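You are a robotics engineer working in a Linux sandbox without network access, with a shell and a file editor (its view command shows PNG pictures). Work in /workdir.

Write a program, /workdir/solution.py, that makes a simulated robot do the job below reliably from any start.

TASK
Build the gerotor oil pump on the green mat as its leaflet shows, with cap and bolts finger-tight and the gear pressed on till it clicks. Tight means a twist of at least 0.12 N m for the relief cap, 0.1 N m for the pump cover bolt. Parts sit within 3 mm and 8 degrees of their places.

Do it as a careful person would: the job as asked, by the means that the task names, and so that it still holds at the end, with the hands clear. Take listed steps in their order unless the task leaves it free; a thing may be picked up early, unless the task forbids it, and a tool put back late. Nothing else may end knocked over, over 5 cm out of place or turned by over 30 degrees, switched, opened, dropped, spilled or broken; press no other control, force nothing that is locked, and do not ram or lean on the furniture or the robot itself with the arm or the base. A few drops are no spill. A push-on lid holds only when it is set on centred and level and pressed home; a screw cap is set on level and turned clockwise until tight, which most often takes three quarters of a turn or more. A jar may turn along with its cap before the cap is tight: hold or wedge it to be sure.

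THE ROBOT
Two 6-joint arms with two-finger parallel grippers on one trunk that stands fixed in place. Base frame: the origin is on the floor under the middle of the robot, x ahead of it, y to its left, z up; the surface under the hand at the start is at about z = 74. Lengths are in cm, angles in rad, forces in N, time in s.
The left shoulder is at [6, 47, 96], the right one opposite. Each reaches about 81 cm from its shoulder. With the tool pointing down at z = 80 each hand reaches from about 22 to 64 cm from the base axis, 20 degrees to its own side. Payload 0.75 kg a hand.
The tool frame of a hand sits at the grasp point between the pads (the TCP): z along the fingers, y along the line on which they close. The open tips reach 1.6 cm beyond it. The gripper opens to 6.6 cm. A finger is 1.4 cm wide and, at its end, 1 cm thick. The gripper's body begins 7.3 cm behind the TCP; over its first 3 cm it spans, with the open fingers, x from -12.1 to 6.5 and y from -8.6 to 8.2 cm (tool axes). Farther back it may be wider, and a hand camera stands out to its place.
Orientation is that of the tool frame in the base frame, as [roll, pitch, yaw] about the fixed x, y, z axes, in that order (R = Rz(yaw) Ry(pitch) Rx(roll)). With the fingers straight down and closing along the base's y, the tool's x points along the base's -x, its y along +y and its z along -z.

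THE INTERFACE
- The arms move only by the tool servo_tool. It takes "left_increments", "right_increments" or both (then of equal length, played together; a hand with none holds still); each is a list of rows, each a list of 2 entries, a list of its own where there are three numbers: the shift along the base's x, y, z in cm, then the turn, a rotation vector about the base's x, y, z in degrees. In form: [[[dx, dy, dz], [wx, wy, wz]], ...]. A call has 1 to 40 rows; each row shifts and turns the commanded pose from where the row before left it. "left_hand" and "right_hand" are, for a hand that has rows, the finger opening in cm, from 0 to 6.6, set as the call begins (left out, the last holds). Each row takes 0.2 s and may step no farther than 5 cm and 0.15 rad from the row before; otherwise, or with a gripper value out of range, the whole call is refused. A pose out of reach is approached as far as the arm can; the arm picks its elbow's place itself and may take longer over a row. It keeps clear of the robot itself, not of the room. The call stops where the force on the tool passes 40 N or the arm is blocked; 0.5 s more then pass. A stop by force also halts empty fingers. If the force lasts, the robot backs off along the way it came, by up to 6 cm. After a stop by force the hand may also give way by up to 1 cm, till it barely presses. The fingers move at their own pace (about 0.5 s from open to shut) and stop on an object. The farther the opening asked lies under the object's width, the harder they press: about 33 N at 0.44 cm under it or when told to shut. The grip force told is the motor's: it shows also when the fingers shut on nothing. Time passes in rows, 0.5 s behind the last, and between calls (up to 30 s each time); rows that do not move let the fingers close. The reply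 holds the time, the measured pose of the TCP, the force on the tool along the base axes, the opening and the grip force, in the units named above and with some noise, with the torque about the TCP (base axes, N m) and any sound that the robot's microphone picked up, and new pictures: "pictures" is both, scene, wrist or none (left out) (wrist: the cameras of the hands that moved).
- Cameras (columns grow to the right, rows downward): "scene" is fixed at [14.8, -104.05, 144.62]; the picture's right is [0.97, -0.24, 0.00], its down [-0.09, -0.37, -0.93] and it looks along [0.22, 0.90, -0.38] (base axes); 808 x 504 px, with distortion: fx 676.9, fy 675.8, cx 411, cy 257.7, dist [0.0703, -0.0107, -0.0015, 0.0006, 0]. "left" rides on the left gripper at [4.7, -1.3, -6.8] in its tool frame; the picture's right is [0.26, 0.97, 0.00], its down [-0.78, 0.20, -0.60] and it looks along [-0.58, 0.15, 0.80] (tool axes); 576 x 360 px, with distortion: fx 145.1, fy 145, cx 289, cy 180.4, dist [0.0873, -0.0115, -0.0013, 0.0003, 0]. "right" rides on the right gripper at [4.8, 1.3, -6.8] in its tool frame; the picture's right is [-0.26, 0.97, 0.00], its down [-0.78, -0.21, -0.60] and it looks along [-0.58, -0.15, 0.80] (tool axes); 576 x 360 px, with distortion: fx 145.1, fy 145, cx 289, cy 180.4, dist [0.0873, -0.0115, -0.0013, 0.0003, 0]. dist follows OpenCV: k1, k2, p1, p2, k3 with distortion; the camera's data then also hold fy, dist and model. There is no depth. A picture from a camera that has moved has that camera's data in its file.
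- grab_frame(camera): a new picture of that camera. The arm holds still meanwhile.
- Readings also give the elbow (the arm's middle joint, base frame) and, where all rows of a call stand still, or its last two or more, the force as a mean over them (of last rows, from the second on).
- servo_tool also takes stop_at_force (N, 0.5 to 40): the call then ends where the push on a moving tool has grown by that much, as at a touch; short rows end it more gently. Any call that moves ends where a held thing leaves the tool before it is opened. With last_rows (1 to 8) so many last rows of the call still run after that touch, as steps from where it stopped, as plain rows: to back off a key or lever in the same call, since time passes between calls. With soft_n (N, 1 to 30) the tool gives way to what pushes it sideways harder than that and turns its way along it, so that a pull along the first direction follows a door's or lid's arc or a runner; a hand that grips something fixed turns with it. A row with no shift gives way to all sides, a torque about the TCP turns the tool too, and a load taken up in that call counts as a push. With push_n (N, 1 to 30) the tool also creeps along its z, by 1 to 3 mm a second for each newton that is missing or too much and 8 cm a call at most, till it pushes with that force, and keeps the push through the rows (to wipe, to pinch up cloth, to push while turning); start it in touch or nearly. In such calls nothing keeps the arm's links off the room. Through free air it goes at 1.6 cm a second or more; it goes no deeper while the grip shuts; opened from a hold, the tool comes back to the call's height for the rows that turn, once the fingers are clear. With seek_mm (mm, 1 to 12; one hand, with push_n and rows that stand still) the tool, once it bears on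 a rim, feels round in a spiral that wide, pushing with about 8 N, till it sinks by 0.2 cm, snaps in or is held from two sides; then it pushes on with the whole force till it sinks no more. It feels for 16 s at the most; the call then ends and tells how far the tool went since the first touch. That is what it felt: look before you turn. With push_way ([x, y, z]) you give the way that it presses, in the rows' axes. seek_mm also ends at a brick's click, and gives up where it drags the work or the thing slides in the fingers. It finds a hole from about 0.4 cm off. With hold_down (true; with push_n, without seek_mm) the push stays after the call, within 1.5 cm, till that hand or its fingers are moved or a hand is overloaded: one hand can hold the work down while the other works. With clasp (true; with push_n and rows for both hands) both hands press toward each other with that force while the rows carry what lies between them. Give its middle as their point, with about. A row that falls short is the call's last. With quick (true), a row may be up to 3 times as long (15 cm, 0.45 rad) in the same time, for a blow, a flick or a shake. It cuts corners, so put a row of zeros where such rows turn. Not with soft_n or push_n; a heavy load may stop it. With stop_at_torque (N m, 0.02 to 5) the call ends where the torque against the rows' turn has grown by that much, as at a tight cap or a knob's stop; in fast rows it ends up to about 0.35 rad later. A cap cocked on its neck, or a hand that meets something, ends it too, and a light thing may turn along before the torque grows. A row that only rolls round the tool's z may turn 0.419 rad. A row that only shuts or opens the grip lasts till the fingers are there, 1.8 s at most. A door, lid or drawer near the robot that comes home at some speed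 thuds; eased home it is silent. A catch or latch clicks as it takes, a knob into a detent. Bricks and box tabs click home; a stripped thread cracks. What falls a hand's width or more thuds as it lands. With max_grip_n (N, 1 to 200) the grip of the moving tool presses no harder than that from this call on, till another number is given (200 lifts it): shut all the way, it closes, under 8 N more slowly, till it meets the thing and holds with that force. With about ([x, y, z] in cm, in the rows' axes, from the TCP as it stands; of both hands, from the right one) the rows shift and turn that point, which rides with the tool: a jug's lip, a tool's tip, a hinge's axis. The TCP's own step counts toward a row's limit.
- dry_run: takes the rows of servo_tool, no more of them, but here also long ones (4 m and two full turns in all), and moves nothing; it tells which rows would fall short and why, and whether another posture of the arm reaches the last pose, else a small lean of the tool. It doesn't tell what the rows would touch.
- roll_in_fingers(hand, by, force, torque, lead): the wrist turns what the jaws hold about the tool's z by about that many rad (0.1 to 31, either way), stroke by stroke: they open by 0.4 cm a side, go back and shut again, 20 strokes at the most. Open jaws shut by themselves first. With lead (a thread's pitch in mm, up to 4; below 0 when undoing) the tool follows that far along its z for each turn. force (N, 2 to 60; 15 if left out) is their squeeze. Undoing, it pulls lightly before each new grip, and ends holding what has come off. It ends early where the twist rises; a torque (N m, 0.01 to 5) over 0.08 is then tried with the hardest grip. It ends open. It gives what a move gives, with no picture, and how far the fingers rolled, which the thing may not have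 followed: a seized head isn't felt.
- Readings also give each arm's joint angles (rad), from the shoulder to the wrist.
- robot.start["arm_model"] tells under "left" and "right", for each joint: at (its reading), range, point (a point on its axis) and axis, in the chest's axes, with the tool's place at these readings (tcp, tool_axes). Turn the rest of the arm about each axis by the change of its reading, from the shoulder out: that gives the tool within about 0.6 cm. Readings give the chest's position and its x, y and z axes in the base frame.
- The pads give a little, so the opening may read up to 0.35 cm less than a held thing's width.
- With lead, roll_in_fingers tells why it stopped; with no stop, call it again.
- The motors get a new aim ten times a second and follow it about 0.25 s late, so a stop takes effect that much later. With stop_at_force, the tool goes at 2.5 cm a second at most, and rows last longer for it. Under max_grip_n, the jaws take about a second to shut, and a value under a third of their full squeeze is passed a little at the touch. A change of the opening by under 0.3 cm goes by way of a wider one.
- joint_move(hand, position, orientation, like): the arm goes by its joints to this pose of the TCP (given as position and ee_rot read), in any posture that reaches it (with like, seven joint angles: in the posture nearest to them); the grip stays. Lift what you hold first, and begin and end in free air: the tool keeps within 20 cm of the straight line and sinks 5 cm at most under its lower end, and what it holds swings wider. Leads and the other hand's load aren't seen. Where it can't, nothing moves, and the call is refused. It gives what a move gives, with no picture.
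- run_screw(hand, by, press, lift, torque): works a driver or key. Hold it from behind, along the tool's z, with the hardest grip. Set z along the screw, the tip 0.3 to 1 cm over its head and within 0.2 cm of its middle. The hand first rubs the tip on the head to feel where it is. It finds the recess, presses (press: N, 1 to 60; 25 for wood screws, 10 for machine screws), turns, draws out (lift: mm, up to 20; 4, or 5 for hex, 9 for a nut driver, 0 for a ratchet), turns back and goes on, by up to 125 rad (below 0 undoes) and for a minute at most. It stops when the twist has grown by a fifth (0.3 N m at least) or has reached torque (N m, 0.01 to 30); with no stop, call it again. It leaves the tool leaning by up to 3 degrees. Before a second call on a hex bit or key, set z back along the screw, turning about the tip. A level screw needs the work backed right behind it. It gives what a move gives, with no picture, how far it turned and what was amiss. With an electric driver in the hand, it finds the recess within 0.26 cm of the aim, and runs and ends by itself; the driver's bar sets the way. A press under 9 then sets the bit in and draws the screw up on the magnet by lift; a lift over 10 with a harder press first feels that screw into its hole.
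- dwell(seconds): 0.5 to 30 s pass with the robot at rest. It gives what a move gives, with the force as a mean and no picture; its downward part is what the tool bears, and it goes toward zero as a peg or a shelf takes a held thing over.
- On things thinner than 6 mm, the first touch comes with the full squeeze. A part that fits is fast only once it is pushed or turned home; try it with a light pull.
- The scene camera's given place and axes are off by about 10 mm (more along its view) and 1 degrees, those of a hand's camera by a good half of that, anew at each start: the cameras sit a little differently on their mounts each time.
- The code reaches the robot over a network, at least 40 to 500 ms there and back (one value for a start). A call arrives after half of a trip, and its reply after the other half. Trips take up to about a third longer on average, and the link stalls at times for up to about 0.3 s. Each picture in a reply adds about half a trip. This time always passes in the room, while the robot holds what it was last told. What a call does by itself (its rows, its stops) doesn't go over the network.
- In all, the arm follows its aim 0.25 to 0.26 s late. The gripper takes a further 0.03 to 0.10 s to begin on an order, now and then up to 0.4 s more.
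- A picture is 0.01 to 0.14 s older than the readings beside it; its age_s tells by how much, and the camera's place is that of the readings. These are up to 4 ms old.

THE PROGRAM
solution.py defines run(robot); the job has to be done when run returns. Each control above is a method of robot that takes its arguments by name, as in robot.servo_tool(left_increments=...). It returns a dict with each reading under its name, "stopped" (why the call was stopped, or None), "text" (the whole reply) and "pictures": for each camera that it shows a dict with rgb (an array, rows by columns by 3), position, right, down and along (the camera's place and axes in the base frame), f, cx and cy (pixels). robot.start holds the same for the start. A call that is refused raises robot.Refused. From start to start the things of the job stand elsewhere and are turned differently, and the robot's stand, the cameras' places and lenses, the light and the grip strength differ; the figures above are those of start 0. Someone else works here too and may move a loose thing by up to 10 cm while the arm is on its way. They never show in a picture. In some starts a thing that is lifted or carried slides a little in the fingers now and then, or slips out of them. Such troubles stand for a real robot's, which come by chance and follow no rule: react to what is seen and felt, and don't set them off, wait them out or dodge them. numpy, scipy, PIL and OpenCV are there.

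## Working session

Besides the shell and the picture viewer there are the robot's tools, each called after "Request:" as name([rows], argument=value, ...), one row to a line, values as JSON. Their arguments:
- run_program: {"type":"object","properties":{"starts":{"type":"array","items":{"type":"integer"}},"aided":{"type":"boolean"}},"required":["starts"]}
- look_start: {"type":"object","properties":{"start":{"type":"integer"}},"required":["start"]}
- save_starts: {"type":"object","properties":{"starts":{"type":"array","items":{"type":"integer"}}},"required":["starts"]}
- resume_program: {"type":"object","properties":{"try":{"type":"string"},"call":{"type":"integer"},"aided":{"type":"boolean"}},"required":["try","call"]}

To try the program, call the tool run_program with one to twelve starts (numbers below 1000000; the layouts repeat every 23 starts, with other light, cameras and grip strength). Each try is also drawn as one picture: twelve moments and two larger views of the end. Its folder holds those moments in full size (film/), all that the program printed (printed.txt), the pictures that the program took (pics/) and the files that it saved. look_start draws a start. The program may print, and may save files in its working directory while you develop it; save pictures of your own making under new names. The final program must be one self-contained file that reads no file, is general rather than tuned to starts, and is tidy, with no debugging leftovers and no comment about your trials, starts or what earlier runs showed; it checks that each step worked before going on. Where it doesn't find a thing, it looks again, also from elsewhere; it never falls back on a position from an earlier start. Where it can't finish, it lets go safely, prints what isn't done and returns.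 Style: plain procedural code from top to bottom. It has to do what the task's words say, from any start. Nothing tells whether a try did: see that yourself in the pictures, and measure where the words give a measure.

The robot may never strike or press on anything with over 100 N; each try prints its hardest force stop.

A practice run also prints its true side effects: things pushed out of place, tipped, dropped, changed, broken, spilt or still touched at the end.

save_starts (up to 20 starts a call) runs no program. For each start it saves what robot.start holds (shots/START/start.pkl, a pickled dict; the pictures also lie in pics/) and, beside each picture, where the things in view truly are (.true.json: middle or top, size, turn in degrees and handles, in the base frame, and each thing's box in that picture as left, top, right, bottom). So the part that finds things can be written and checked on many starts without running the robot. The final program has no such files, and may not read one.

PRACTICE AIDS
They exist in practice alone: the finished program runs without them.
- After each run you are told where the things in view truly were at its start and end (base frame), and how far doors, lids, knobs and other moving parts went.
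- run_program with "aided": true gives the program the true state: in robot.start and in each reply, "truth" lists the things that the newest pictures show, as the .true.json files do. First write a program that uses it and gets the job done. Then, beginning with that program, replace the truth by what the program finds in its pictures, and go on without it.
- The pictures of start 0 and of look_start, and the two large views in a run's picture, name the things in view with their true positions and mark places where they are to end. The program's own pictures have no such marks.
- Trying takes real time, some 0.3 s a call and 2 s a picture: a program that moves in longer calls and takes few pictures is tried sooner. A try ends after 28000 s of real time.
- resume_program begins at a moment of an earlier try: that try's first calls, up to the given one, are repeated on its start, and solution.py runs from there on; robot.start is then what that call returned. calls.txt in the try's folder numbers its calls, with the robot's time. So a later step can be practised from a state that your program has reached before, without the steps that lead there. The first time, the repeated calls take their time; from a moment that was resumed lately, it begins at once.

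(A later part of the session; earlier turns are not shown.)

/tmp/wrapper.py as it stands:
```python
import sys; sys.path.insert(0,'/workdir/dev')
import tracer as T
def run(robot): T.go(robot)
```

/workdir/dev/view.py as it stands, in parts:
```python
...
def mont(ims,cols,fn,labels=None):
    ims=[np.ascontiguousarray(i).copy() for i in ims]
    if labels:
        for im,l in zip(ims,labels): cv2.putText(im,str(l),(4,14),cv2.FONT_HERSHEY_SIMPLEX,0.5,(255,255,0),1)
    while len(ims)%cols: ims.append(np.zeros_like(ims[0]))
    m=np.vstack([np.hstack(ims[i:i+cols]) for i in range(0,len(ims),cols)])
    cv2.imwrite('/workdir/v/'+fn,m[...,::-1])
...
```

Request:
run_program(starts=[1012,1013,1014,1015,1016,1017,1018,1019,1020,1021,1022,1033])

```text
start 1012: the program ran to its end; ended at 1797 s after 1268 calls; force stops 0; side effects: none; picture: runs/034_start1012/film.png
truly, at the start (base frame, cm): pump body middle [50.9, -5.9, 76.0], turned 86.0 degrees; outer rotor middle [65.4, -5.4, 74.7], turned 160.0 degrees; inner rotor with shaft middle [37.5, 15.1, 78.2], turned -65.0 degrees; pump cover middle [62.2, 15.3, 75.0], turned -110.0 degrees; brass relief plunger middle [58.8, -18.2, 74.8], turned 1.0 degrees; red relief spring middle [37.5, -4.5, 76.1], turned -90.0 degrees; pump cover bolt middle [37.5, 7.0, 75.8], turned -90.0 degrees; pump cover bolt middle [37.5, 1.5, 75.8], turned -90.0 degrees; relief cap middle [44.1, -16.2, 74.9], turned 18.0 degrees; drive gear middle [46.5, 9.9, 74.9], turned -49.0 degrees; fuel injector middle [42.8, -27.2, 78.3], turned -90.0 degrees; injector grommet middle [36.0, -26.8, 74.7], turned -90.0 degrees; fuel injector middle [42.8, -32.2, 78.3], turned -90.0 degrees; injector grommet middle [36.0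, -31.8, 74.7], turned -90.0 degrees; fuel injector middle [42.8, -37.2, 78.3], turned -90.0 degrees; injector grommet middle [36.0, -36.8, 74.7], turned -90.0 degrees
truly, at the end (base frame, cm): pump body middle [46.9, 12.5, 76.0], turned 22.0 degrees; inner rotor with shaft middle [47.3, 11.6, 77.6], turned -86.0 degrees; pump cover middle [47.2, 11.6, 77.8], turned -158.0 degrees; pump cover bolt middle [42.7, 9.8, 77.3], turned 158.0 degrees; pump cover bolt middle [51.8, 13.4, 77.3], turned -58.0 degrees; relief cap middle [45.1, 17.0, 78.2], turned 117.0 degrees; drive gear middle [47.3, 11.6, 79.8], turned -19.0 degrees; fuel injector middle [42.8, -32.2, 78.3], turned -90.0 degrees; fuel injector middle [42.8, -37.2, 78.3], turned -90.0 degrees; injector grommet middle [36.0, -36.8, 74.7], turned -90.0 degrees; injector grommet middle [36.0, -31.8, 74.7], turned -90.0 degrees; fuel injector middle [42.8, -27.2, 78.3], turned -90.0 degrees; injector grommet middle [36.0, -41.8, 74.7], turned -90.0 degrees; fuel injector middle [42.8, -42.2, 78.3], turned -90.0 degrees; injector grommet middle [36.0, -26.8, 74.7], turned -90.0 degrees; rail spacer middle [36.0, -47.3, 76.0], turned -90.0 degrees
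Trouble: the outer rotor slipped out of the fingers
The pump is built.

start 1013: the program ran to its end; ended at 1555 s after 957 calls; force stops 0; side effects: none; picture: runs/034_start1013/film.png
truly, at the start (base frame, cm): pump body middle [56.5, -13.0, 76.0], turned -64.0 degrees; outer rotor middle [49.4, 1.5, 74.7], turned 7.0 degrees; inner rotor with shaft middle [37.5, 5.1, 78.2], turned -65.0 degrees; pump cover middle [64.3, 3.7, 75.0], turned -67.0 degrees; brass relief plunger middle [31.9, 2.4, 74.8], turned 33.0 degrees; red relief spring middle [37.5, -14.5, 76.1], turned -90.0 degrees; pump cover bolt middle [37.5, -3.0, 75.8], turned -90.0 degrees; pump cover bolt middle [37.5, -8.5, 75.8], turned -90.0 degrees; relief cap middle [42.0, -17.9, 74.9], turned 178.0 degrees; drive gear middle [48.7, -29.7, 74.9], turned 124.0 degrees; fuel injector middle [42.8, -37.2, 78.3], turned -90.0 degrees; injector grommet middle [36.0, -36.8, 74.7], turned -90.0 degrees; fuel injector middle [42.8, -42.2, 78.3], turned -90.0 degrees; injector grommet middle [36.0, -41.8, 74.7], turned -90.0 degrees; fuel injector middle [42.8, -47.2, 78.3], turned -90.0 degrees; injector grommet middle [36.0, -46.8, 74.7], turned -90.0 degrees
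truly, at the end (base frame, cm): pump body middle [48.9, -20.9, 76.0], turned 100.0 degrees; outer rotor middle [49.9, -20.5, 76.1], turned -30.0 degrees; inner rotor with shaft middle [49.9, -20.7, 77.6], turned -63.0 degrees; pump cover middle [49.9, -20.8, 77.8], turned -80.0 degrees; pump cover bolt middle [50.8, -25.6, 77.3], turned 134.0 degrees; pump cover bolt middle [49.0, -15.9, 77.3], turned -100.0 degrees; relief cap middle [44.2, -21.8, 78.2], turned -18.0 degrees; drive gear middle [49.9, -20.7, 79.8], turned 100.0 degrees; fuel injector middle [42.8, -37.2, 78.3], turned -90.0 degrees; injector grommet middle [36.0, -36.8, 74.7], turned -90.0 degrees; fuel injector middle [42.8, -42.2, 78.3], turned -90.0 degrees; injector grommet middle [36.0, -41.8, 74.7], turned -90.0 degrees; injector grommet middle [36.0, -46.8, 74.7], turned -90.0 degrees; fuel injector middle [42.8, -47.2, 78.3], turned -90.0 degrees; injector grommet middle [36.0, -51.8, 74.7], turned -90.0 degrees; fuel injector middle [42.8, -52.2, 78.3], turned -90.0 degrees
The pump is built.

start 1014: the program ran to its end; ended at 1783 s after 1072 calls; force stops 0; side effects: none; picture: runs/034_start1014/film.png
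truly, at the start (base frame, cm): pump body middle [42.2, -2.8, 76.0], turned 175.0 degrees; outer rotor middle [50.7, 9.5, 74.7], turned -153.0 degrees; inner rotor with shaft middle [32.5, 15.1, 78.2], turned -65.0 degrees; pump cover middle [62.2, 13.5, 75.0], turned 102.0 degrees; brass relief plunger middle [52.3, 0.2, 74.8], turned -43.0 degrees; red relief spring middle [32.5, -4.5, 76.1], turned -90.0 degrees; pump cover bolt middle [32.5, 7.0, 75.8], turned -90.0 degrees; pump cover bolt middle [32.5, 1.5, 75.8], turned -90.0 degrees; relief cap middle [27.3, -8.9, 74.9], turned 59.0 degrees; drive gear middle [55.3, -13.4, 74.9], turned 33.0 degrees; fuel injector middle [37.8, -27.2, 78.3], turned -90.0 degrees; fuel injector middle [37.8, -32.2, 78.3], turned -90.0 degrees; injector grommet middle [31.0, -26.8, 74.7], turned -90.0 degrees; injector grommet middle [31.0, -31.8, 74.7], turned -90.0 degrees; fuel injector middle [37.8, -37.2, 78.3], turned -90.0 degrees; injector grommet middle [31.0, -36.8, 74.7], turned -90.0 degrees
truly, at the end (base frame, cm): pump body middle [42.2, 13.6, 76.0], turned 42.0 degrees; inner rotor with shaft middle [42.9, 12.9, 77.6], turned -35.0 degrees; pump cover middle [42.9, 12.9, 77.8], turned 42.0 degrees; pump cover bolt middle [39.2, 9.6, 77.3], turned -160.0 degrees; pump cover bolt middle [46.5, 16.2, 77.3], turned -58.0 degrees; relief cap middle [38.9, 17.2, 78.2], turned -93.0 degrees; drive gear middle [42.9, 12.9, 79.8], turned 63.0 degrees; fuel injector middle [37.8, -32.2, 78.3], turned -90.0 degrees; fuel injector middle [37.8, -37.2, 78.3], turned -90.0 degrees; fuel injector middle [37.8, -27.2, 78.3], turned -90.0 degrees; fuel injector middle [37.8, -42.2, 78.3], turned -90.0 degrees; injector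 grommet middle [31.0, -31.8, 74.7], turned -90.0 degrees; injector grommet middle [31.0, -36.8, 74.7], turned -90.0 degrees; injector grommet middle [31.0, -26.8, 74.7], turned -90.0 degrees; injector grommet middle [31.0, -41.8, 74.7], turned -90.0 degrees; rail spacer middle [31.0, -47.3, 76.0], turned -90.0 degrees
The pump is built.

start 1015: the program ran to its end; ended at 1617 s after 1078 calls; force stops 0; side effects: none; picture: runs/034_start1015/film.png
truly, at the start (base frame, cm): pump body middle [53.2, -5.3, 76.0], turned -47.0 degrees; outer rotor middle [41.0, 10.5, 74.7], turned -121.0 degrees; inner rotor with shaft middle [32.5, 10.1, 78.2], turned -65.0 degrees; pump cover middle [62.3, 13.0, 75.0], turned 45.0 degrees; brass relief plunger middle [51.4, 5.7, 74.8], turned 84.0 degrees; red relief spring middle [32.5, -9.5, 76.1], turned -90.0 degrees; pump cover bolt middle [32.5, 2.0, 75.8], turned -90.0 degrees; pump cover bolt middle [32.5, -3.5, 75.8], turned -90.0 degrees; relief cap middle [53.3, -19.8, 74.9], turned 21.0 degrees; drive gear middle [42.7, -21.7, 74.9], turned 121.0 degrees; fuel injector middle [37.8, -32.2, 78.3], turned -90.0 degrees; injector grommet middle [31.0, -31.8, 74.7], turned -90.0 degrees; fuel injector middle [37.8, -37.2, 78.3], turned -90.0 degrees; injector grommet middle [31.0, -36.8, 74.7], turned -90.0 degrees; fuel injector middle [37.8, -42.2, 78.3], turned -90.0 degrees; injector grommet middle [31.0, -41.8, 74.7], turned -90.0 degrees
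truly, at the end (base frame, cm): pump body middle [42.5, -12.5, 76.0], turned 99.0 degrees; outer rotor middle [43.5, -12.1, 76.1], turned -144.0 degrees; inner rotor with shaft middle [43.5, -12.3, 77.6], turned -114.0 degrees; pump cover middle [43.5, -12.4, 77.8], turned -81.0 degrees; pump cover bolt middle [44.3, -17.2, 77.3], turned 148.0 degrees; pump cover bolt middle [42.7, -7.5, 77.3], turned -123.0 degrees; relief cap middle [37.8, -13.3, 78.2], turned 114.0 degrees; drive gear middle [43.5, -12.3, 79.8], turned 117.0 degrees; fuel injector middle [37.8, -32.2, 78.3], turned -90.0 degrees; fuel injector middle [37.8, -37.2, 78.3], turned -90.0 degrees; fuel injector middle [37.8, -42.2, 78.3], turned -90.0 degrees; injector grommet middle [31.0, -31.8, 74.7], turned -90.0 degrees; injector grommet middle [31.0, -36.8, 74.7], turned -90.0 degrees; injector grommet middle [31.0, -41.8, 74.7], turned -90.0 degrees; fuel injector middle [37.8, -47.2, 78.3], turned -90.0 degrees; injector grommet middle [31.0, -46.8, 74.7], turned -90.0 degrees
Trouble: the gear was not seen to sit well in the fingers
The pump is built.

start 1016: the program ran to its end; ended at 1630 s after 1030 calls; force stops 0; side effects: none; picture: runs/034_start1016/film.png
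truly, at the start (base frame, cm): pump body middle [51.5, -14.1, 76.0], turned 50.0 degrees; outer rotor middle [44.6, 2.9, 74.7], turned 19.0 degrees; inner rotor with shaft middle [37.5, 5.1, 78.2], turned -65.0 degrees; pump cover middle [56.0, 3.2, 75.0], turned 65.0 degrees; brass relief plunger middle [32.9, 0.4, 74.8], turned -18.0 degrees; red relief spring middle [37.5, -14.4, 76.1], turned -90.0 degrees; pump cover bolt middle [37.5, -2.9, 75.8], turned -90.0 degrees; pump cover bolt middle [37.5, -8.4, 75.8], turned -90.0 degrees; relief cap middle [64.0, -16.4, 74.9], turned -99.0 degrees; drive gear middle [55.3, -30.2, 74.9], turned 48.0 degrees; fuel injector middle [42.8, -37.2, 78.3], turned -90.0 degrees; injector grommet middle [36.0, -36.7, 74.7], turned -90.0 degrees; fuel injector middle [42.8, -42.2, 78.3], turned -90.0 degrees; injector grommet middle [36.0, -41.7, 74.7], turned -90.0 degrees; fuel injector middle [42.8, -47.2, 78.3], turned -90.0 degrees
truly, at the end (base frame, cm): pump body middle [44.5, -21.9, 76.0], turned 4.0 degrees; inner rotor with shaft middle [44.5, -22.9, 77.6], turned -130.0 degrees; pump cover middle [44.5, -22.8, 77.8], turned 4.0 degrees; pump cover bolt middle [39.7, -23.2, 77.3], turned -39.0 degrees; pump cover bolt middle [49.4, -22.5, 77.3], turned -158.0 degrees; relief cap middle [44.2, -17.1, 78.2], turned -94.0 degrees; drive gear middle [44.5, -22.9, 79.8], turned 30.0 degrees; fuel injector middle [42.8, -37.2, 78.3], turned -90.0 degrees; injector grommet middle [36.0, -36.7, 74.7], turned -90.0 degrees; injector grommet middle [36.0, -41.7, 74.7], turned -90.0 degrees; fuel injector middle [42.8, -42.2, 78.3], turned -90.0 degrees; injector grommet middle [36.0, -46.7, 74.7], turned -90.0 degrees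; fuel injector middle [42.8, -47.2, 78.3], turned -90.0 degrees; injector grommet middle [36.0, -51.7, 74.7], turned -90.0 degrees; fuel injector middle [42.8, -52.2, 78.3], turned -90.0 degrees; rail spacer middle [36.0, -57.2, 76.0], turned -90.0 degrees
The pump is built.

start 1017: the program ran to its end; ended at 1686 s after 1018 calls; force stops 0; side effects: none; picture: runs/034_start1017/film.png
truly, at the start (base frame, cm): pump body middle [46.7, -17.3, 76.0], turned 105.0 degrees; outer rotor middle [46.1, 12.1, 74.7], turned -124.0 degrees; inner rotor with shaft middle [37.5, 15.1, 78.2], turned -65.0 degrees; pump cover middle [58.0, 2.1, 75.0], turned -119.0 degrees; brass relief plunger middle [61.0, -14.5, 74.8], turned -8.0 degrees; red relief spring middle [37.5, -4.5, 76.1], turned -90.0 degrees; pump cover bolt middle [37.5, 7.0, 75.8], turned -90.0 degrees; pump cover bolt middle [37.5, 1.5, 75.8], turned -90.0 degrees; relief cap middle [48.1, -0.6, 74.9], turned 57.0 degrees; drive gear middle [32.8, -5.5, 74.9], turned -177.0 degrees; fuel injector middle [42.8, -27.2, 78.3], turned -90.0 degrees; fuel injector middle [42.8, -32.2, 78.3], turned -90.0 degrees; injector grommet middle [36.0, -26.8, 74.7], turned -90.0 degrees; injector grommet middle [36.0, -31.8, 74.7], turned -90.0 degrees; fuel injector middle [42.8, -37.2, 78.3], turned -90.0 degrees; injector grommet middle [36.0, -36.8, 74.7], turned -90.0 degrees
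truly, at the end (base frame, cm): pump body middle [46.5, -16.1, 76.0], turned 86.0 degrees; outer rotor middle [47.6, -15.9, 76.1], turned -98.0 degrees; inner rotor with shaft middle [47.5, -16.1, 77.6], turned -143.0 degrees; pump cover middle [47.5, -16.1, 77.8], turned -94.0 degrees; pump cover bolt middle [47.1, -21.0, 77.3], turned 179.0 degrees; pump cover bolt middle [47.9, -11.3, 77.3], turned -100.0 degrees; relief cap middle [41.7, -15.7, 78.2], turned 177.0 degrees; drive gear middle [47.5, -16.1, 79.8], turned -136.0 degrees; fuel injector middle [42.8, -32.2, 78.3], turned -90.0 degrees; injector grommet middle [36.0, -31.8, 74.7], turned -90.0 degrees; injector grommet middle [36.0, -36.8, 74.7], turned -90.0 degrees; fuel injector middle [42.8, -37.2, 78.3], turned -90.0 degrees; fuel injector middle [42.8, -27.2, 78.3], turned -90.0 degrees; injector grommet middle [36.0, -26.8, 74.7], turned -90.0 degrees; injector grommet middle [36.0, -41.8, 74.7], turned -90.0 degrees; fuel injector middle [42.8, -42.2, 78.3], turned -90.0 degrees
Trouble: the outer rotor slipped out of the fingers
Trouble: the inner rotor is not where it was
Trouble: the cover slipped out of the fingers
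The pump is built.

start 1018: the program ran to its end; ended at 1946 s after 1246 calls; force stops 0; side effects: none; picture: runs/034_start1018/film.png
truly, at the start (base frame, cm): pump body middle [45.1, 7.0, 76.0], turned 30.0 degrees; outer rotor middle [46.3, 26.2, 74.7], turned -68.0 degrees; inner rotor with shaft middle [32.5, 25.1, 78.2], turned -65.0 degrees; pump cover middle [59.0, 27.4, 75.0], turned 179.0 degrees; brass relief plunger middle [30.6, -6.2, 74.8], turned -97.0 degrees; red relief spring middle [32.5, 5.5, 76.1], turned -90.0 degrees; pump cover bolt middle [32.5, 17.0, 75.8], turned -90.0 degrees; pump cover bolt middle [32.5, 11.5, 75.8], turned -90.0 degrees; relief cap middle [36.9, -11.1, 74.9], turned -17.0 degrees; drive gear middle [45.5, -9.2, 74.9], turned 98.0 degrees; fuel injector middle [37.8, -17.2, 78.3], turned -90.0 degrees; injector grommet middle [31.0, -16.8, 74.7], turned -90.0 degrees; fuel injector middle [37.8, -22.2, 78.3], turned -90.0 degrees; injector grommet middle [31.0, -21.8, 74.7], turned -90.0 degrees; fuel injector middle [37.8, -27.2, 78.3], turned -90.0 degrees; injector grommet middle [31.0, -26.8, 74.7], turned -90.0 degrees
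truly, at the end (base frame, cm): pump body middle [38.6, 20.0, 76.0], turned 37.0 degrees; inner rotor with shaft middle [39.2, 19.2, 77.6], turned -12.0 degrees; pump cover middle [39.1, 19.2, 77.8], turned -143.0 degrees; pump cover bolt middle [35.3, 16.2, 77.3], turned 134.0 degrees; pump cover bolt middle [43.1, 22.1, 77.3], turned -43.0 degrees; relief cap middle [35.7, 23.8, 78.2], turned 127.0 degrees; drive gear middle [39.2, 19.2, 79.8], turned 136.0 degrees; fuel injector middle [37.8, -32.2, 78.3], turned -90.0 degrees; rail spacer middle [31.0, -37.3, 76.0], turned -90.0 degrees; fuel injector middle [37.8, -27.2, 78.3], turned -90.0 degrees; brass pressure sensor middle [38.5, -37.6, 77.8], turned -90.0 degrees; rail spacer middle [31.0, -42.5, 76.0], turned -90.0 degrees; injector grommet middle [31.0, -31.8, 74.7], turned -90.0 degrees; fuel injector middle [37.8, -22.2, 78.3], turned -90.0 degrees; injector grommet middle [31.0, -26.8, 74.7], turned -90.0 degrees; red pulse damper middle [38.5, -43.6, 77.4], turned -90.0 degrees
Trouble: the body is not where it was
Trouble: the body is not where it was
Trouble: the inner rotor was not seen to sit well in the fingers
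Trouble: the body is not where it was
Trouble: the inner rotor is held in a way in which it can't be fitted
The pump is built.

start 1019: the program ran to its end; ended at 1659 s after 906 calls; force stops 0; side effects: none; picture: runs/034_start1019/film.png
truly, at the start (base frame, cm): pump body middle [53.6, 3.4, 76.0], turned -43.0 degrees; outer rotor middle [43.4, 18.2, 74.7], turned 39.0 degrees; inner rotor with shaft middle [32.5, 25.1, 78.2], turned -65.0 degrees; pump cover middle [57.4, 20.6, 75.0], turned 178.0 degrees; brass relief plunger middle [39.9, 10.8, 74.8], turned 180.0 degrees; red relief spring middle [32.5, 5.5, 76.1], turned -90.0 degrees; pump cover bolt middle [32.5, 17.0, 75.8], turned -90.0 degrees; pump cover bolt middle [32.5, 11.5, 75.8], turned -90.0 degrees; relief cap middle [36.5, 4.5, 74.9], turned 60.0 degrees; drive gear middle [37.4, -6.0, 74.9], turned 116.0 degrees; fuel injector middle [37.8, -17.2, 78.3], turned -90.0 degrees; fuel injector middle [37.8, -22.2, 78.3], turned -90.0 degrees; injector grommet middle [31.0, -16.8, 74.7], turned -90.0 degrees; injector grommet middle [31.0, -21.8, 74.7], turned -90.0 degrees; fuel injector middle [37.8, -27.2, 78.3], turned -90.0 degrees; injector grommet middle [31.0, -26.8, 74.7], turned -90.0 degrees
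truly, at the end (base frame, cm): pump body middle [41.7, 25.8, 76.0], turned 39.0 degrees; inner rotor with shaft middle [42.4, 25.0, 77.6], turned -76.0 degrees; pump cover middle [42.4, 25.0, 77.8], turned -141.0 degrees; pump cover bolt middle [38.5, 21.9, 77.3], turned -149.0 degrees; pump cover bolt middle [46.2, 28.1, 77.3], turned -48.0 degrees; relief cap middle [38.7, 29.5, 78.2], turned -90.0 degrees; drive gear middle [42.4, 25.0, 79.8], turned 144.0 degrees; rail spacer middle [31.0, -37.3, 76.0], turned -90.0 degrees; fuel injector middle [37.8, -32.2, 78.3], turned -90.0 degrees; rail spacer middle [31.0, -42.5, 76.0], turned -90.0 degrees; fuel injector middle [37.8, -27.2, 78.3], turned -90.0 degrees; injector grommet middle [31.0, -31.8, 74.7], turned -90.0 degrees; brass pressure sensor middle [38.5, -37.6, 77.8], turned -90.0 degrees; injector grommet middle [31.0, -26.8, 74.7], turned -90.0 degrees; red pulse damper middle [38.5, -43.6, 77.4], turned -90.0 degrees; fuel injector middle [37.8, -22.2, 78.3], turned -90.0 degrees
The pump is built.

start 1020: the program ran to its end; ended at 1502 s after 1080 calls; force stops 0; side effects: none; picture: runs/034_start1020/film.png
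truly, at the start (base frame, cm): pump body middle [52.1, 0.1, 76.0], turned 99.0 degrees; outer rotor middle [40.0, 15.0, 74.7], turned 13.0 degrees; inner rotor with shaft middle [32.5, 20.1, 78.2], turned -65.0 degrees; pump cover middle [59.8, 19.5, 75.0], turned -82.0 degrees; brass relief plunger middle [47.8, -14.3, 74.8], turned 112.0 degrees; red relief spring middle [32.5, 0.5, 76.1], turned -90.0 degrees; pump cover bolt middle [32.5, 12.0, 75.8], turned -90.0 degrees; pump cover bolt middle [32.5, 6.5, 75.8], turned -90.0 degrees; relief cap middle [46.7, 16.1, 74.9], turned 88.0 degrees; drive gear middle [40.1, 5.9, 74.9], turned -86.0 degrees; fuel injector middle [37.8, -22.2, 78.3], turned -90.0 degrees; injector grommet middle [31.0, -21.8, 74.7], turned -90.0 degrees; fuel injector middle [37.8, -27.2, 78.3], turned -90.0 degrees; injector grommet middle [31.0, -26.8, 74.7], turned -90.0 degrees; fuel injector middle [37.8, -32.2, 78.3], turned -90.0 degrees; injector grommet middle [31.0, -31.8, 74.7], turned -90.0 degrees
truly, at the end (base frame, cm): pump body middle [50.8, 18.5, 76.0], turned 63.0 degrees; inner rotor with shaft middle [51.7, 18.1, 77.6], turned -75.0 degrees; pump cover middle [51.7, 18.1, 77.8], turned -117.0 degrees; pump cover bolt middle [49.5, 13.7, 77.3], turned -126.0 degrees; pump cover bolt middle [54.0, 22.4, 77.3], turned -40.0 degrees; relief cap middle [46.6, 20.7, 78.2], turned 132.0 degrees; drive gear middle [51.7, 18.1, 79.8], turned -68.0 degrees; fuel injector middle [37.8, -32.2, 78.3], turned -90.0 degrees; fuel injector middle [37.8, -37.2, 78.3], turned -90.0 degrees; fuel injector middle [37.8, -27.2, 78.3], turned -90.0 degrees; rail spacer middle [31.0, -42.3, 76.0], turned -90.0 degrees; injector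 grommet middle [31.0, -36.8, 74.7], turned -90.0 degrees; injector grommet middle [31.0, -31.8, 74.7], turned -90.0 degrees; brass pressure sensor middle [38.5, -42.6, 77.8], turned -90.0 degrees; injector grommet middle [31.0, -26.8, 74.7], turned -90.0 degrees; fuel injector middle [37.8, -22.2, 78.3], turned -90.0 degrees
The pump is built.

start 1021: the program ran to its end; ended at 1467 s after 915 calls; force stops 0; side effects: none; picture: runs/034_start1021/film.png
truly, at the start (base frame, cm): pump body middle [60.2, -24.0, 76.0], turned -155.0 degrees; outer rotor middle [62.8, -3.0, 74.7], turned -127.0 degrees; inner rotor with shaft middle [32.5, 0.1, 78.2], turned -65.0 degrees; pump cover middle [44.6, -19.4, 75.0], turned -88.0 degrees; brass relief plunger middle [38.4, -4.5, 74.8], turned -84.0 degrees; red relief spring middle [32.5, -19.5, 76.1], turned -90.0 degrees; pump cover bolt middle [32.5, -8.0, 75.8], turned -90.0 degrees; pump cover bolt middle [32.5, -13.5, 75.8], turned -90.0 degrees; relief cap middle [61.0, -10.6, 74.9], turned 24.0 degrees; drive gear middle [29.7, -31.8, 74.9], turned -16.0 degrees; fuel injector middle [37.8, -42.2, 78.3], turned -90.0 degrees; fuel injector middle [37.8, -47.2, 78.3], turned -90.0 degrees; fuel injector middle [37.8, -52.2, 78.3], turned -90.0 degrees; injector grommet middle [31.0, -41.8, 74.7], turned -90.0 degrees; injector grommet middle [31.0, -46.8, 74.7], turned -90.0 degrees; fuel injector middle [37.8, -57.2, 78.3], turned -90.0 degrees
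truly, at the end (base frame, cm): pump body middle [52.7, -28.9, 76.0], turned 100.0 degrees; outer rotor middle [53.6, -28.5, 76.1], turned -177.0 degrees; pump cover middle [53.7, -28.7, 77.8], turned -81.0 degrees; pump cover bolt middle [52.8, -23.9, 77.3], turned -102.0 degrees; relief cap middle [48.0, -29.8, 78.2], turned -86.0 degrees; drive gear middle [53.7, -28.7, 79.8], turned -31.0 degrees; fuel injector middle [37.8, -42.2, 78.3], turned -90.0 degrees; injector grommet middle [31.0, -41.8, 74.7], turned -90.0 degrees; fuel injector middle [37.8, -47.2, 78.3], turned -90.0 degrees; injector grommet middle [31.0, -46.8, 74.7], turned -90.0 degrees; fuel injector middle [37.8, -52.2, 78.3], turned -90.0 degrees; injector grommet middle [31.0, -51.8, 74.7], turned -90.0 degrees; fuel injector middle [37.8, -57.2, 78.3], turned -90.0 degrees; injector grommet middle [31.0, -56.8, 74.7], turned -90.0 degrees; rail spacer middle [31.0, -62.3, 76.0], turned -90.0 degrees; brass pressure sensor middle [38.5, -62.6, 77.8], turned -90.0 degrees
The pump is built.

start 1022: the program ran to its end; ended at 2261 s after 1342 calls; force stops 0; side effects: none; picture: runs/034_start1022/film.png
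truly, at the start (base frame, cm): pump body middle [66.4, -17.5, 76.0], turned -35.0 degrees; outer rotor middle [51.4, -9.5, 74.7], turned 3.0 degrees; inner rotor with shaft middle [42.5, 10.1, 78.2], turned -65.0 degrees; pump cover middle [57.7, 9.2, 75.0], turned 93.0 degrees; brass relief plunger middle [54.9, -24.6, 74.8], turned 108.0 degrees; red relief spring middle [42.5, -9.5, 76.1], turned -90.0 degrees; pump cover bolt middle [42.5, 2.0, 75.8], turned -90.0 degrees; pump cover bolt middle [42.5, -3.5, 75.8], turned -90.0 degrees; relief cap middle [47.1, -15.6, 74.9], turned -75.0 degrees; drive gear middle [46.3, -22.5, 74.9], turned 108.0 degrees; fuel injector middle [47.8, -32.2, 78.3], turned -90.0 degrees; injector grommet middle [41.0, -31.8, 74.7], turned -90.0 degrees; fuel injector middle [47.8, -37.2, 78.3], turned -90.0 degrees; injector grommet middle [41.0, -36.8, 74.7], turned -90.0 degrees; fuel injector middle [47.8, -42.2, 78.3], turned -90.0 degrees; injector grommet middle [41.0, -41.8, 74.7], turned -90.0 degrees
truly, at the end (base frame, cm): pump body middle [42.8, -18.0, 76.0], turned 55.0 degrees; outer rotor middle [43.8, -18.4, 76.1], turned -116.0 degrees; inner rotor with shaft middle [43.6, -18.6, 77.6], turned 21.0 degrees; pump cover middle [43.6, -18.6, 77.8], turned 54.0 degrees; pump cover bolt middle [40.8, -22.6, 77.3], turned -148.0 degrees; pump cover bolt middle [46.5, -14.6, 77.3], turned -149.0 degrees; relief cap middle [38.9, -15.2, 78.2], turned 78.0 degrees; drive gear middle [43.6, -18.6, 79.8], turned 147.0 degrees; injector grommet middle [41.0, -36.8, 74.7], turned -90.0 degrees; injector grommet middle [41.0, -31.8, 74.7], turned -90.0 degrees; injector grommet middle [41.0, -41.8, 74.7], turned -90.0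 degrees; fuel injector middle [47.8, -32.2, 78.3], turned -90.0 degrees; fuel injector middle [47.8, -37.2, 78.3], turned -90.0 degrees; fuel injector middle [47.8, -42.2, 78.3], turned -90.0 degrees; injector grommet middle [41.0, -46.8, 74.7], turned -90.0 degrees; rail spacer middle [41.0, -52.3, 76.0], turned -90.0 degrees
Trouble: the outer rotor slipped out of the fingers
Trouble: the cover slipped out of the fingers
Trouble: the cover slipped out of the fingers
Trouble: the gear was not seen to sit well in the fingers
The pump is built.

start 1033: the program ran to its end; ended at 1772 s after 1209 calls; force stops 0; side effects: none; picture: runs/034_start1033/film.png
truly, at the start (base frame, cm): pump body middle [55.2, -1.0, 76.0], turned 168.0 degrees; outer rotor middle [45.0, 16.5, 74.7], turned 179.0 degrees; inner rotor with shaft middle [37.5, 15.1, 78.2], turned -65.0 degrees; pump cover middle [63.5, 18.3, 75.0], turned 139.0 degrees; brass relief plunger middle [50.1, 13.2, 74.8], turned -7.0 degrees; red relief spring middle [37.5, -4.5, 76.1], turned -90.0 degrees; pump cover bolt middle [37.5, 7.0, 75.8], turned -90.0 degrees; pump cover bolt middle [37.5, 1.5, 75.8], turned -90.0 degrees; relief cap middle [45.5, -18.6, 74.9], turned -61.0 degrees; drive gear middle [64.5, -18.4, 74.9], turned -72.0 degrees; fuel injector middle [42.8, -27.2, 78.3], turned -90.0 degrees; injector grommet middle [36.0, -26.8, 74.7], turned -90.0 degrees; fuel injector middle [42.8, -32.2, 78.3], turned -90.0 degrees; injector grommet middle [36.0, -31.8, 74.7], turned -90.0 degrees; fuel injector middle [42.8, -37.2, 78.3], turned -90.0 degrees; injector grommet middle [36.0, -36.8, 74.7], turned -90.0 degrees
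truly, at the end (base frame, cm): pump body middle [46.1, 15.9, 76.0], turned 60.0 degrees; inner rotor with shaft middle [47.0, 15.4, 77.6], turned -84.0 degrees; pump cover middle [47.0, 15.4, 77.8], turned 60.0 degrees; pump cover bolt middle [44.6, 11.2, 77.3], turned -177.0 degrees; pump cover bolt middle [49.5, 19.7, 77.3], turned -42.0 degrees; relief cap middle [42.0, 18.3, 78.2], turned -83.0 degrees; drive gear middle [47.0, 15.4, 79.8], turned -51.0 degrees; injector grommet middle [36.0, -36.8, 74.7], turned -90.0 degrees; injector grommet middle [36.0, -31.8, 74.7], turned -90.0 degrees; fuel injector middle [42.8, -32.2, 78.3], turned -90.0 degrees; fuel injector middle [42.8, -37.2, 78.3], turned -90.0 degrees; injector grommet middle [36.0, -41.8, 74.7], turned -90.0 degrees; injector grommet middle [36.0, -26.8, 74.7], turned -90.0 degrees; fuel injector middle [42.8, -27.2, 78.3], turned -90.0 degrees; fuel injector middle [42.8, -42.2, 78.3], turned -90.0 degrees; rail spacer middle [36.0, -47.3, 76.0], turned -90.0 degrees
Trouble: the outer rotor was not seen to sit well in the fingers
The pump is built.
```

View /workdir/runs/034_start1021/film.png

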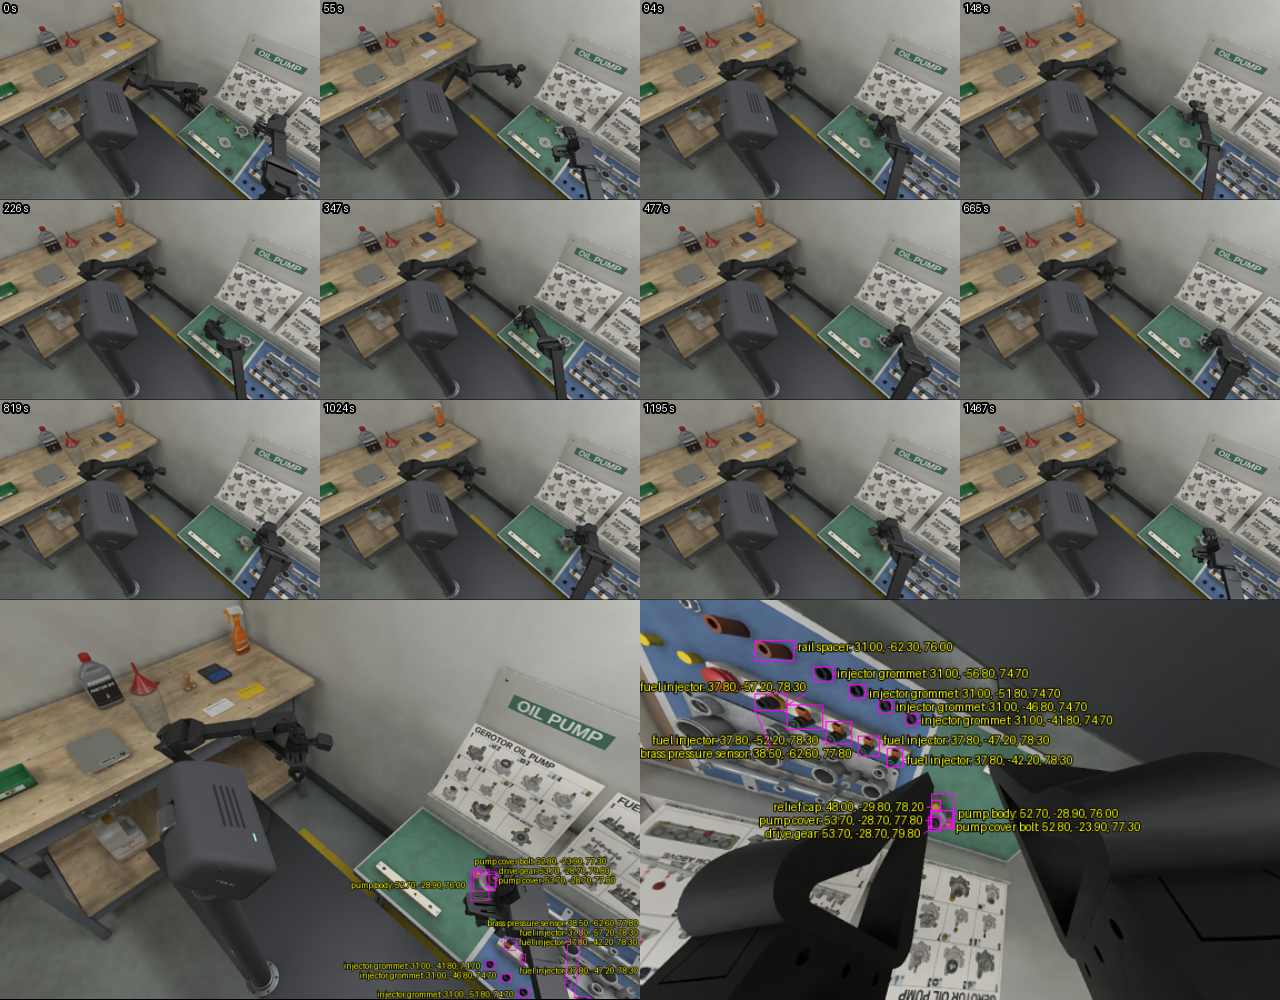

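```bash
cd /workdir; ls runs/034_start1021 runs/034_start1021/film; ls runs/034_start1021/pics | tail -4; tail -5 runs/034_start1021/calls.txt | cut -c1-250
```

```text
runs/034_start1021:
calls.txt
film
film.png
pics
printed.txt
solution.py

runs/034_start1021/film:
00_0s.png
01_55s.png
02_94s.png
03_148s.png
04_226s.png
05_347s.png
06_477s.png
07_665s.png
08_819s.png
09_1024s.png
10_1195s.png
11_1467s.png
966_right.json
966_right.png
976_right.json
976_right.png
911 1457.2 s servo_tool
912 1458.0 s servo_tool
913 1459.2 s joint_move
914 1462.8 s servo_tool
915 1466.6 s servo_tool
```

```bash
cd /workdir; python3 - <<'EOF'
import glob,cv2,numpy as np,re
out=[]
for s in (1021,):
    fs=sorted(glob.glob(f'runs/034_start{s}/pics/*.png'),key=lambda f:int(re.findall(r'pics/(\d+)',f)[0]))
    print(len(fs),fs[-6:])
    for f in fs[-6:]:
        out.append(cv2.resize(cv2.imread(f)[20:260,130:450],None,fx=1.5,fy=1.5,interpolation=cv2.INTER_CUBIC))
cv2.imwrite('v/e1021.png',np.vstack([np.hstack(out[:3]),np.hstack(out[3:])]))
EOF
```

```text
165 ['runs/034_start1021/pics/943_right.png', 'runs/034_start1021/pics/953_right.png', 'runs/034_start1021/pics/957_right.png', 'runs/034_start1021/pics/959_right.png', 'runs/034_start1021/pics/966_right.png', 'runs/034_start1021/pics/976_right.png']
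```

View /workdir/v/e1021.png

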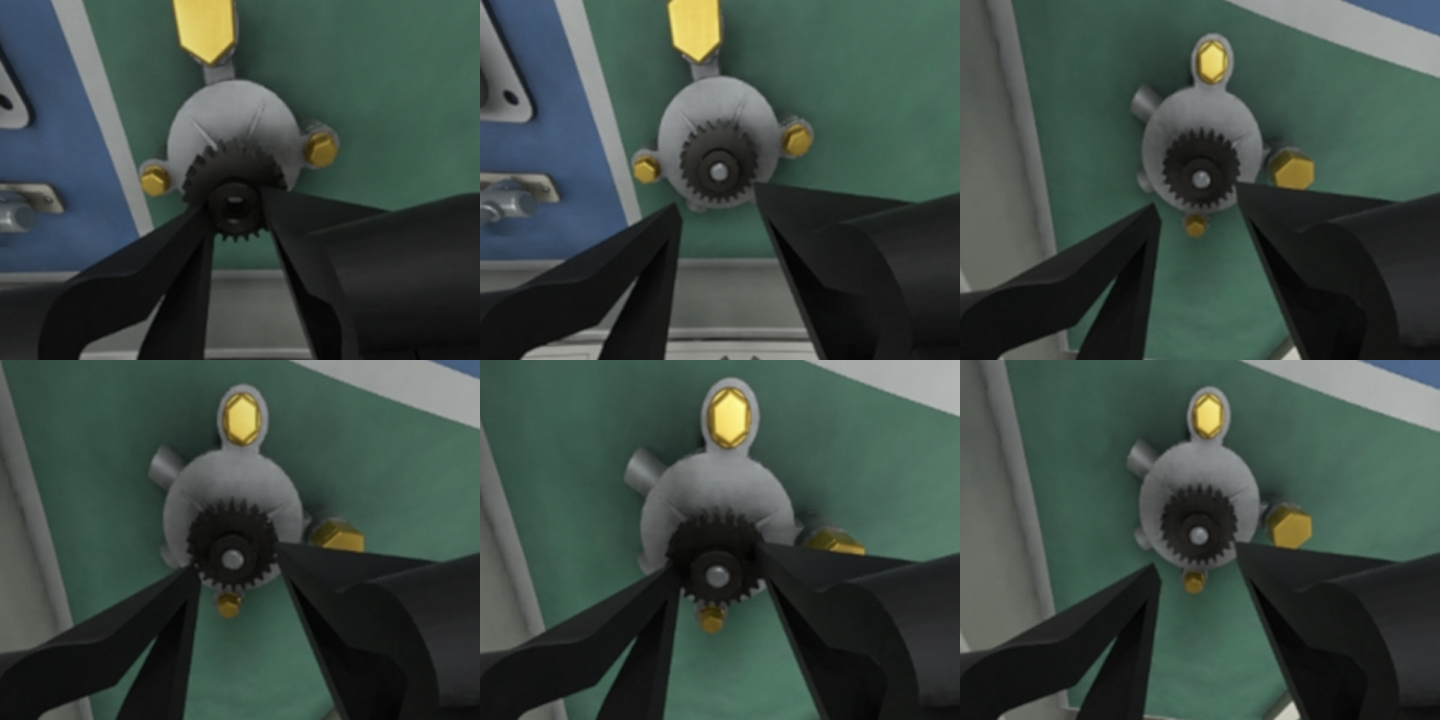

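```bash
cd /workdir; cat > dev/mont.py <<'EOF'
"""montage of a run's own pictures: mont.py 034_start1018 first last step [crop]"""
import glob,cv2,numpy as np,re,sys
fs=sorted(glob.glob(f'/workdir/runs/{sys.argv[1]}/pics/*.png'),key=lambda f:int(re.findall(r'pics/(\d+)',f)[0]))
a,b,st=map(int,sys.argv[2:5]); out=[]
for i,f in list(enumerate(fs))[a:b:st]:
    im=cv2.resize(cv2.imread(f)[0:260,130:450],None,fx=.62,fy=.62,interpolation=cv2.INTER_AREA)
    cv2.putText(im,'%d:%s'%(i,f.split('/')[-1][:-4]),(2,11),0,.4,(0,255,255)); out.append(im)
out+=[out[0]*0]*(-len(out)%8)
cv2.imwrite('/workdir/v/mont.png',np.vstack([np.hstack(out[i:i+8]) for i in range(0,len(out),8)])); print(len(fs))
EOF
python3 dev/mont.py 034_start1018 12 108 2
```

```text
231
```

View /workdir/v/mont.png

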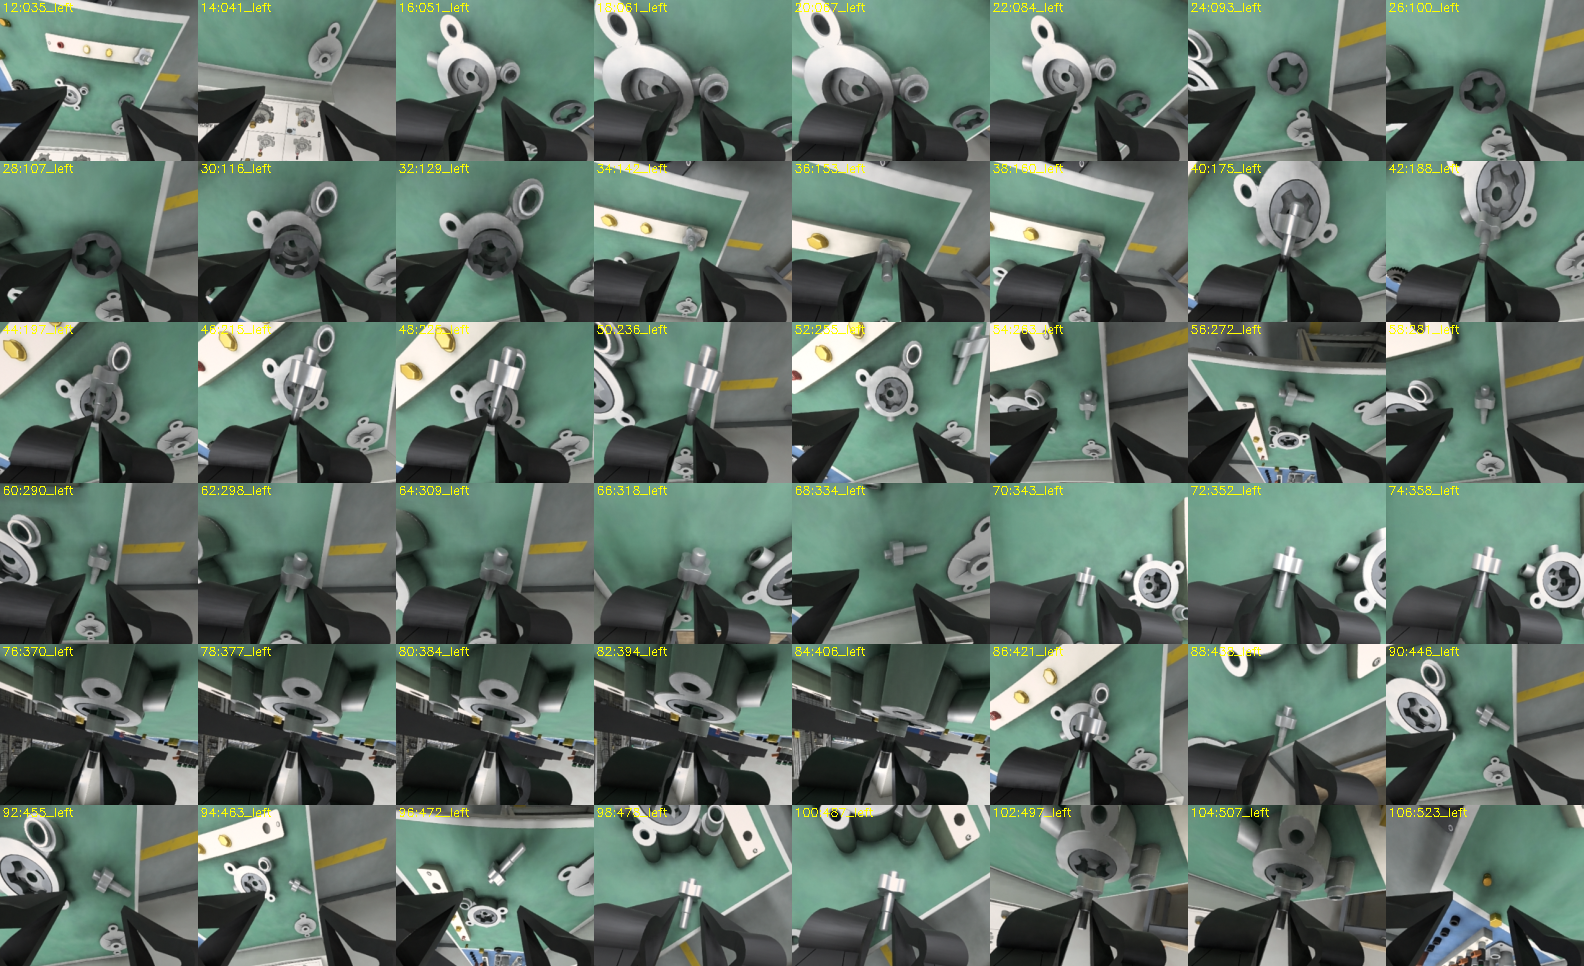

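```bash
cd /workdir; cmp solution.py dev/sol.py && cmp solution.py /tmp/solution_034.py && cp /tmp/wrapper.py solution.py; sed -n 1,60p dev/drv.py | cut -c1-200
```

```text
"""dev driver: wraps sol with logging"""
import sys,pickle,time,copy,traceback,importlib
import numpy as np, cv2
import sol
from sol import *
np.set_printoptions(suppress=True,precision=2,linewidth=220)
D={'n':0,'pics':[],'truth':{},'calls':0,'t0':time.time(),'quiet':False}
NAMES={'pump body':'body','outer rotor':'outer rotor','inner rotor with shaft':'inner rotor','pump cover':'cover','brass relief plunger':'plunger','red relief spring':'spring','relief cap':'cap','driv
MID={'body':(0,1.025,2.0),'outer rotor':(0,0,.7),'inner rotor':(0,0,2.2),'cover':(0,0,1),'plunger':(0,0,.8),'spring':(0,0,1.2),'cap':(0,0,.95),'gear':(0,0,.9),'bolt 1':(0,0,-.2),'bolt 2':(0,0,-.2)}
def note_truth(r):
    for t in r.get('truth') or []:
        n=NAMES.get(t['name'])
        if t['name']=='pump cover bolt':
            c=[b for b in('bolt 1','bolt 2') if known(b)]
            if len(c)==2: n=min(c,key=lambda b:length(where(b)[:3,3]-t['centre']))
        if n: D['truth'][n]=dict(t,call=D['calls'])
def true_pose(n,t=None):
    t=t or D['truth'][n]
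    return upright(*t['centre'],np.radians(t['yaw']+(30 if n.startswith(('cap','bolt')) else 0)))@frame(-np.array(MID[n]))
def tr(*names):
    for n in names:
        if n in D['truth'] and known(n):
            t=D['truth'][n]; W=where(n)
            print('   truth',n,t['centre'],'yaw',t['yaw'],'tilt',t['tilt'],'foot',t['foot_top_z'],'| est-true',carry(W,MID[n])-t['centre'],'yaw',round(np.degrees(wrap(yaw_of(W)-yaw_of(true_pose(n)))),
class Spy:
    def __init__(s,r): s.r=r; s.start=r.start; s.Refused=r.Refused
    def __getattr__(s,control):
        def f(**k):
            flush(); r=getattr(s.r,control)(**k); D['calls']+=1; D['last']=r; note_truth(r)
            D.setdefault('moves',[]).append((D['calls'],r.get('time'),{x:v for x,v in k.items() if 'incre' not in x},{h:(np.copy(world[h]['aim']),world[h]['joints'].copy(),world[h]['sag'].copy(),world
            if r.get('stopped'): print('   STOP',D['calls'],r['stopped'][:110])
            t=[l for l in r['text'].split('\n') if not l.startswith(('left_','right_','chest','time','stopped','stops so far','left joints allow','right joints allow')) and 'picture' not in l and 'tru
            if t: print('   TEXT',D['calls'],' | '.join(t)[:160])
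            return r
        return f
_match=sol.match
def match(view,name,farthest=45):
    f=_match(view,name,farthest); view.setdefault('log',[]).append(f"{name}:{f['score']:.2f}/{f['count']:.0f}/{f.get('strain',0):.0f}"); return f
sol.match=match
_hv=sol.hand_view
def hand_view(hand,picture):
    flush(); reply=D.get('last',{})
    v=_hv(hand,picture); D['view']=v; v['n']=D['n']; D['n']+=1; v['call']=D['calls']
    D['snap']=D.get('snap',[]); D['snap'].append({'hand':hand,'picture':picture,'world':snap(),'call':D['calls'],'truth':reply.get('truth')})
    return v
sol.hand_view=hand_view
def snap(): return {k:(x if k=='walls' else copy.deepcopy(x)) for k,x in world.items() if k!='robot'}
def flush():
    v=D.pop('view',None)
    if v is None: return
    print(f"  pic {v['n']} call {v['call']} {v['hand']}",' '.join(x for x in v.get('log',[])[-14:] if not x.endswith(':0.00/0/0') and (not D.get('only') or x.split(':')[0] in D['only'])))
    D['snap'][-1]['after']=snap()
_tr=sol.take_readings
def take_readings(r):
    flush(); _tr(r)
sol.take_readings=take_readings
def dump_snaps():
    S=D.get('snap',[])
    for s in S:
        p=dict(s['picture']); p['rgb']=cv2.imencode('.png',np.asarray(p['rgb']))[1]; s['picture']=p
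```

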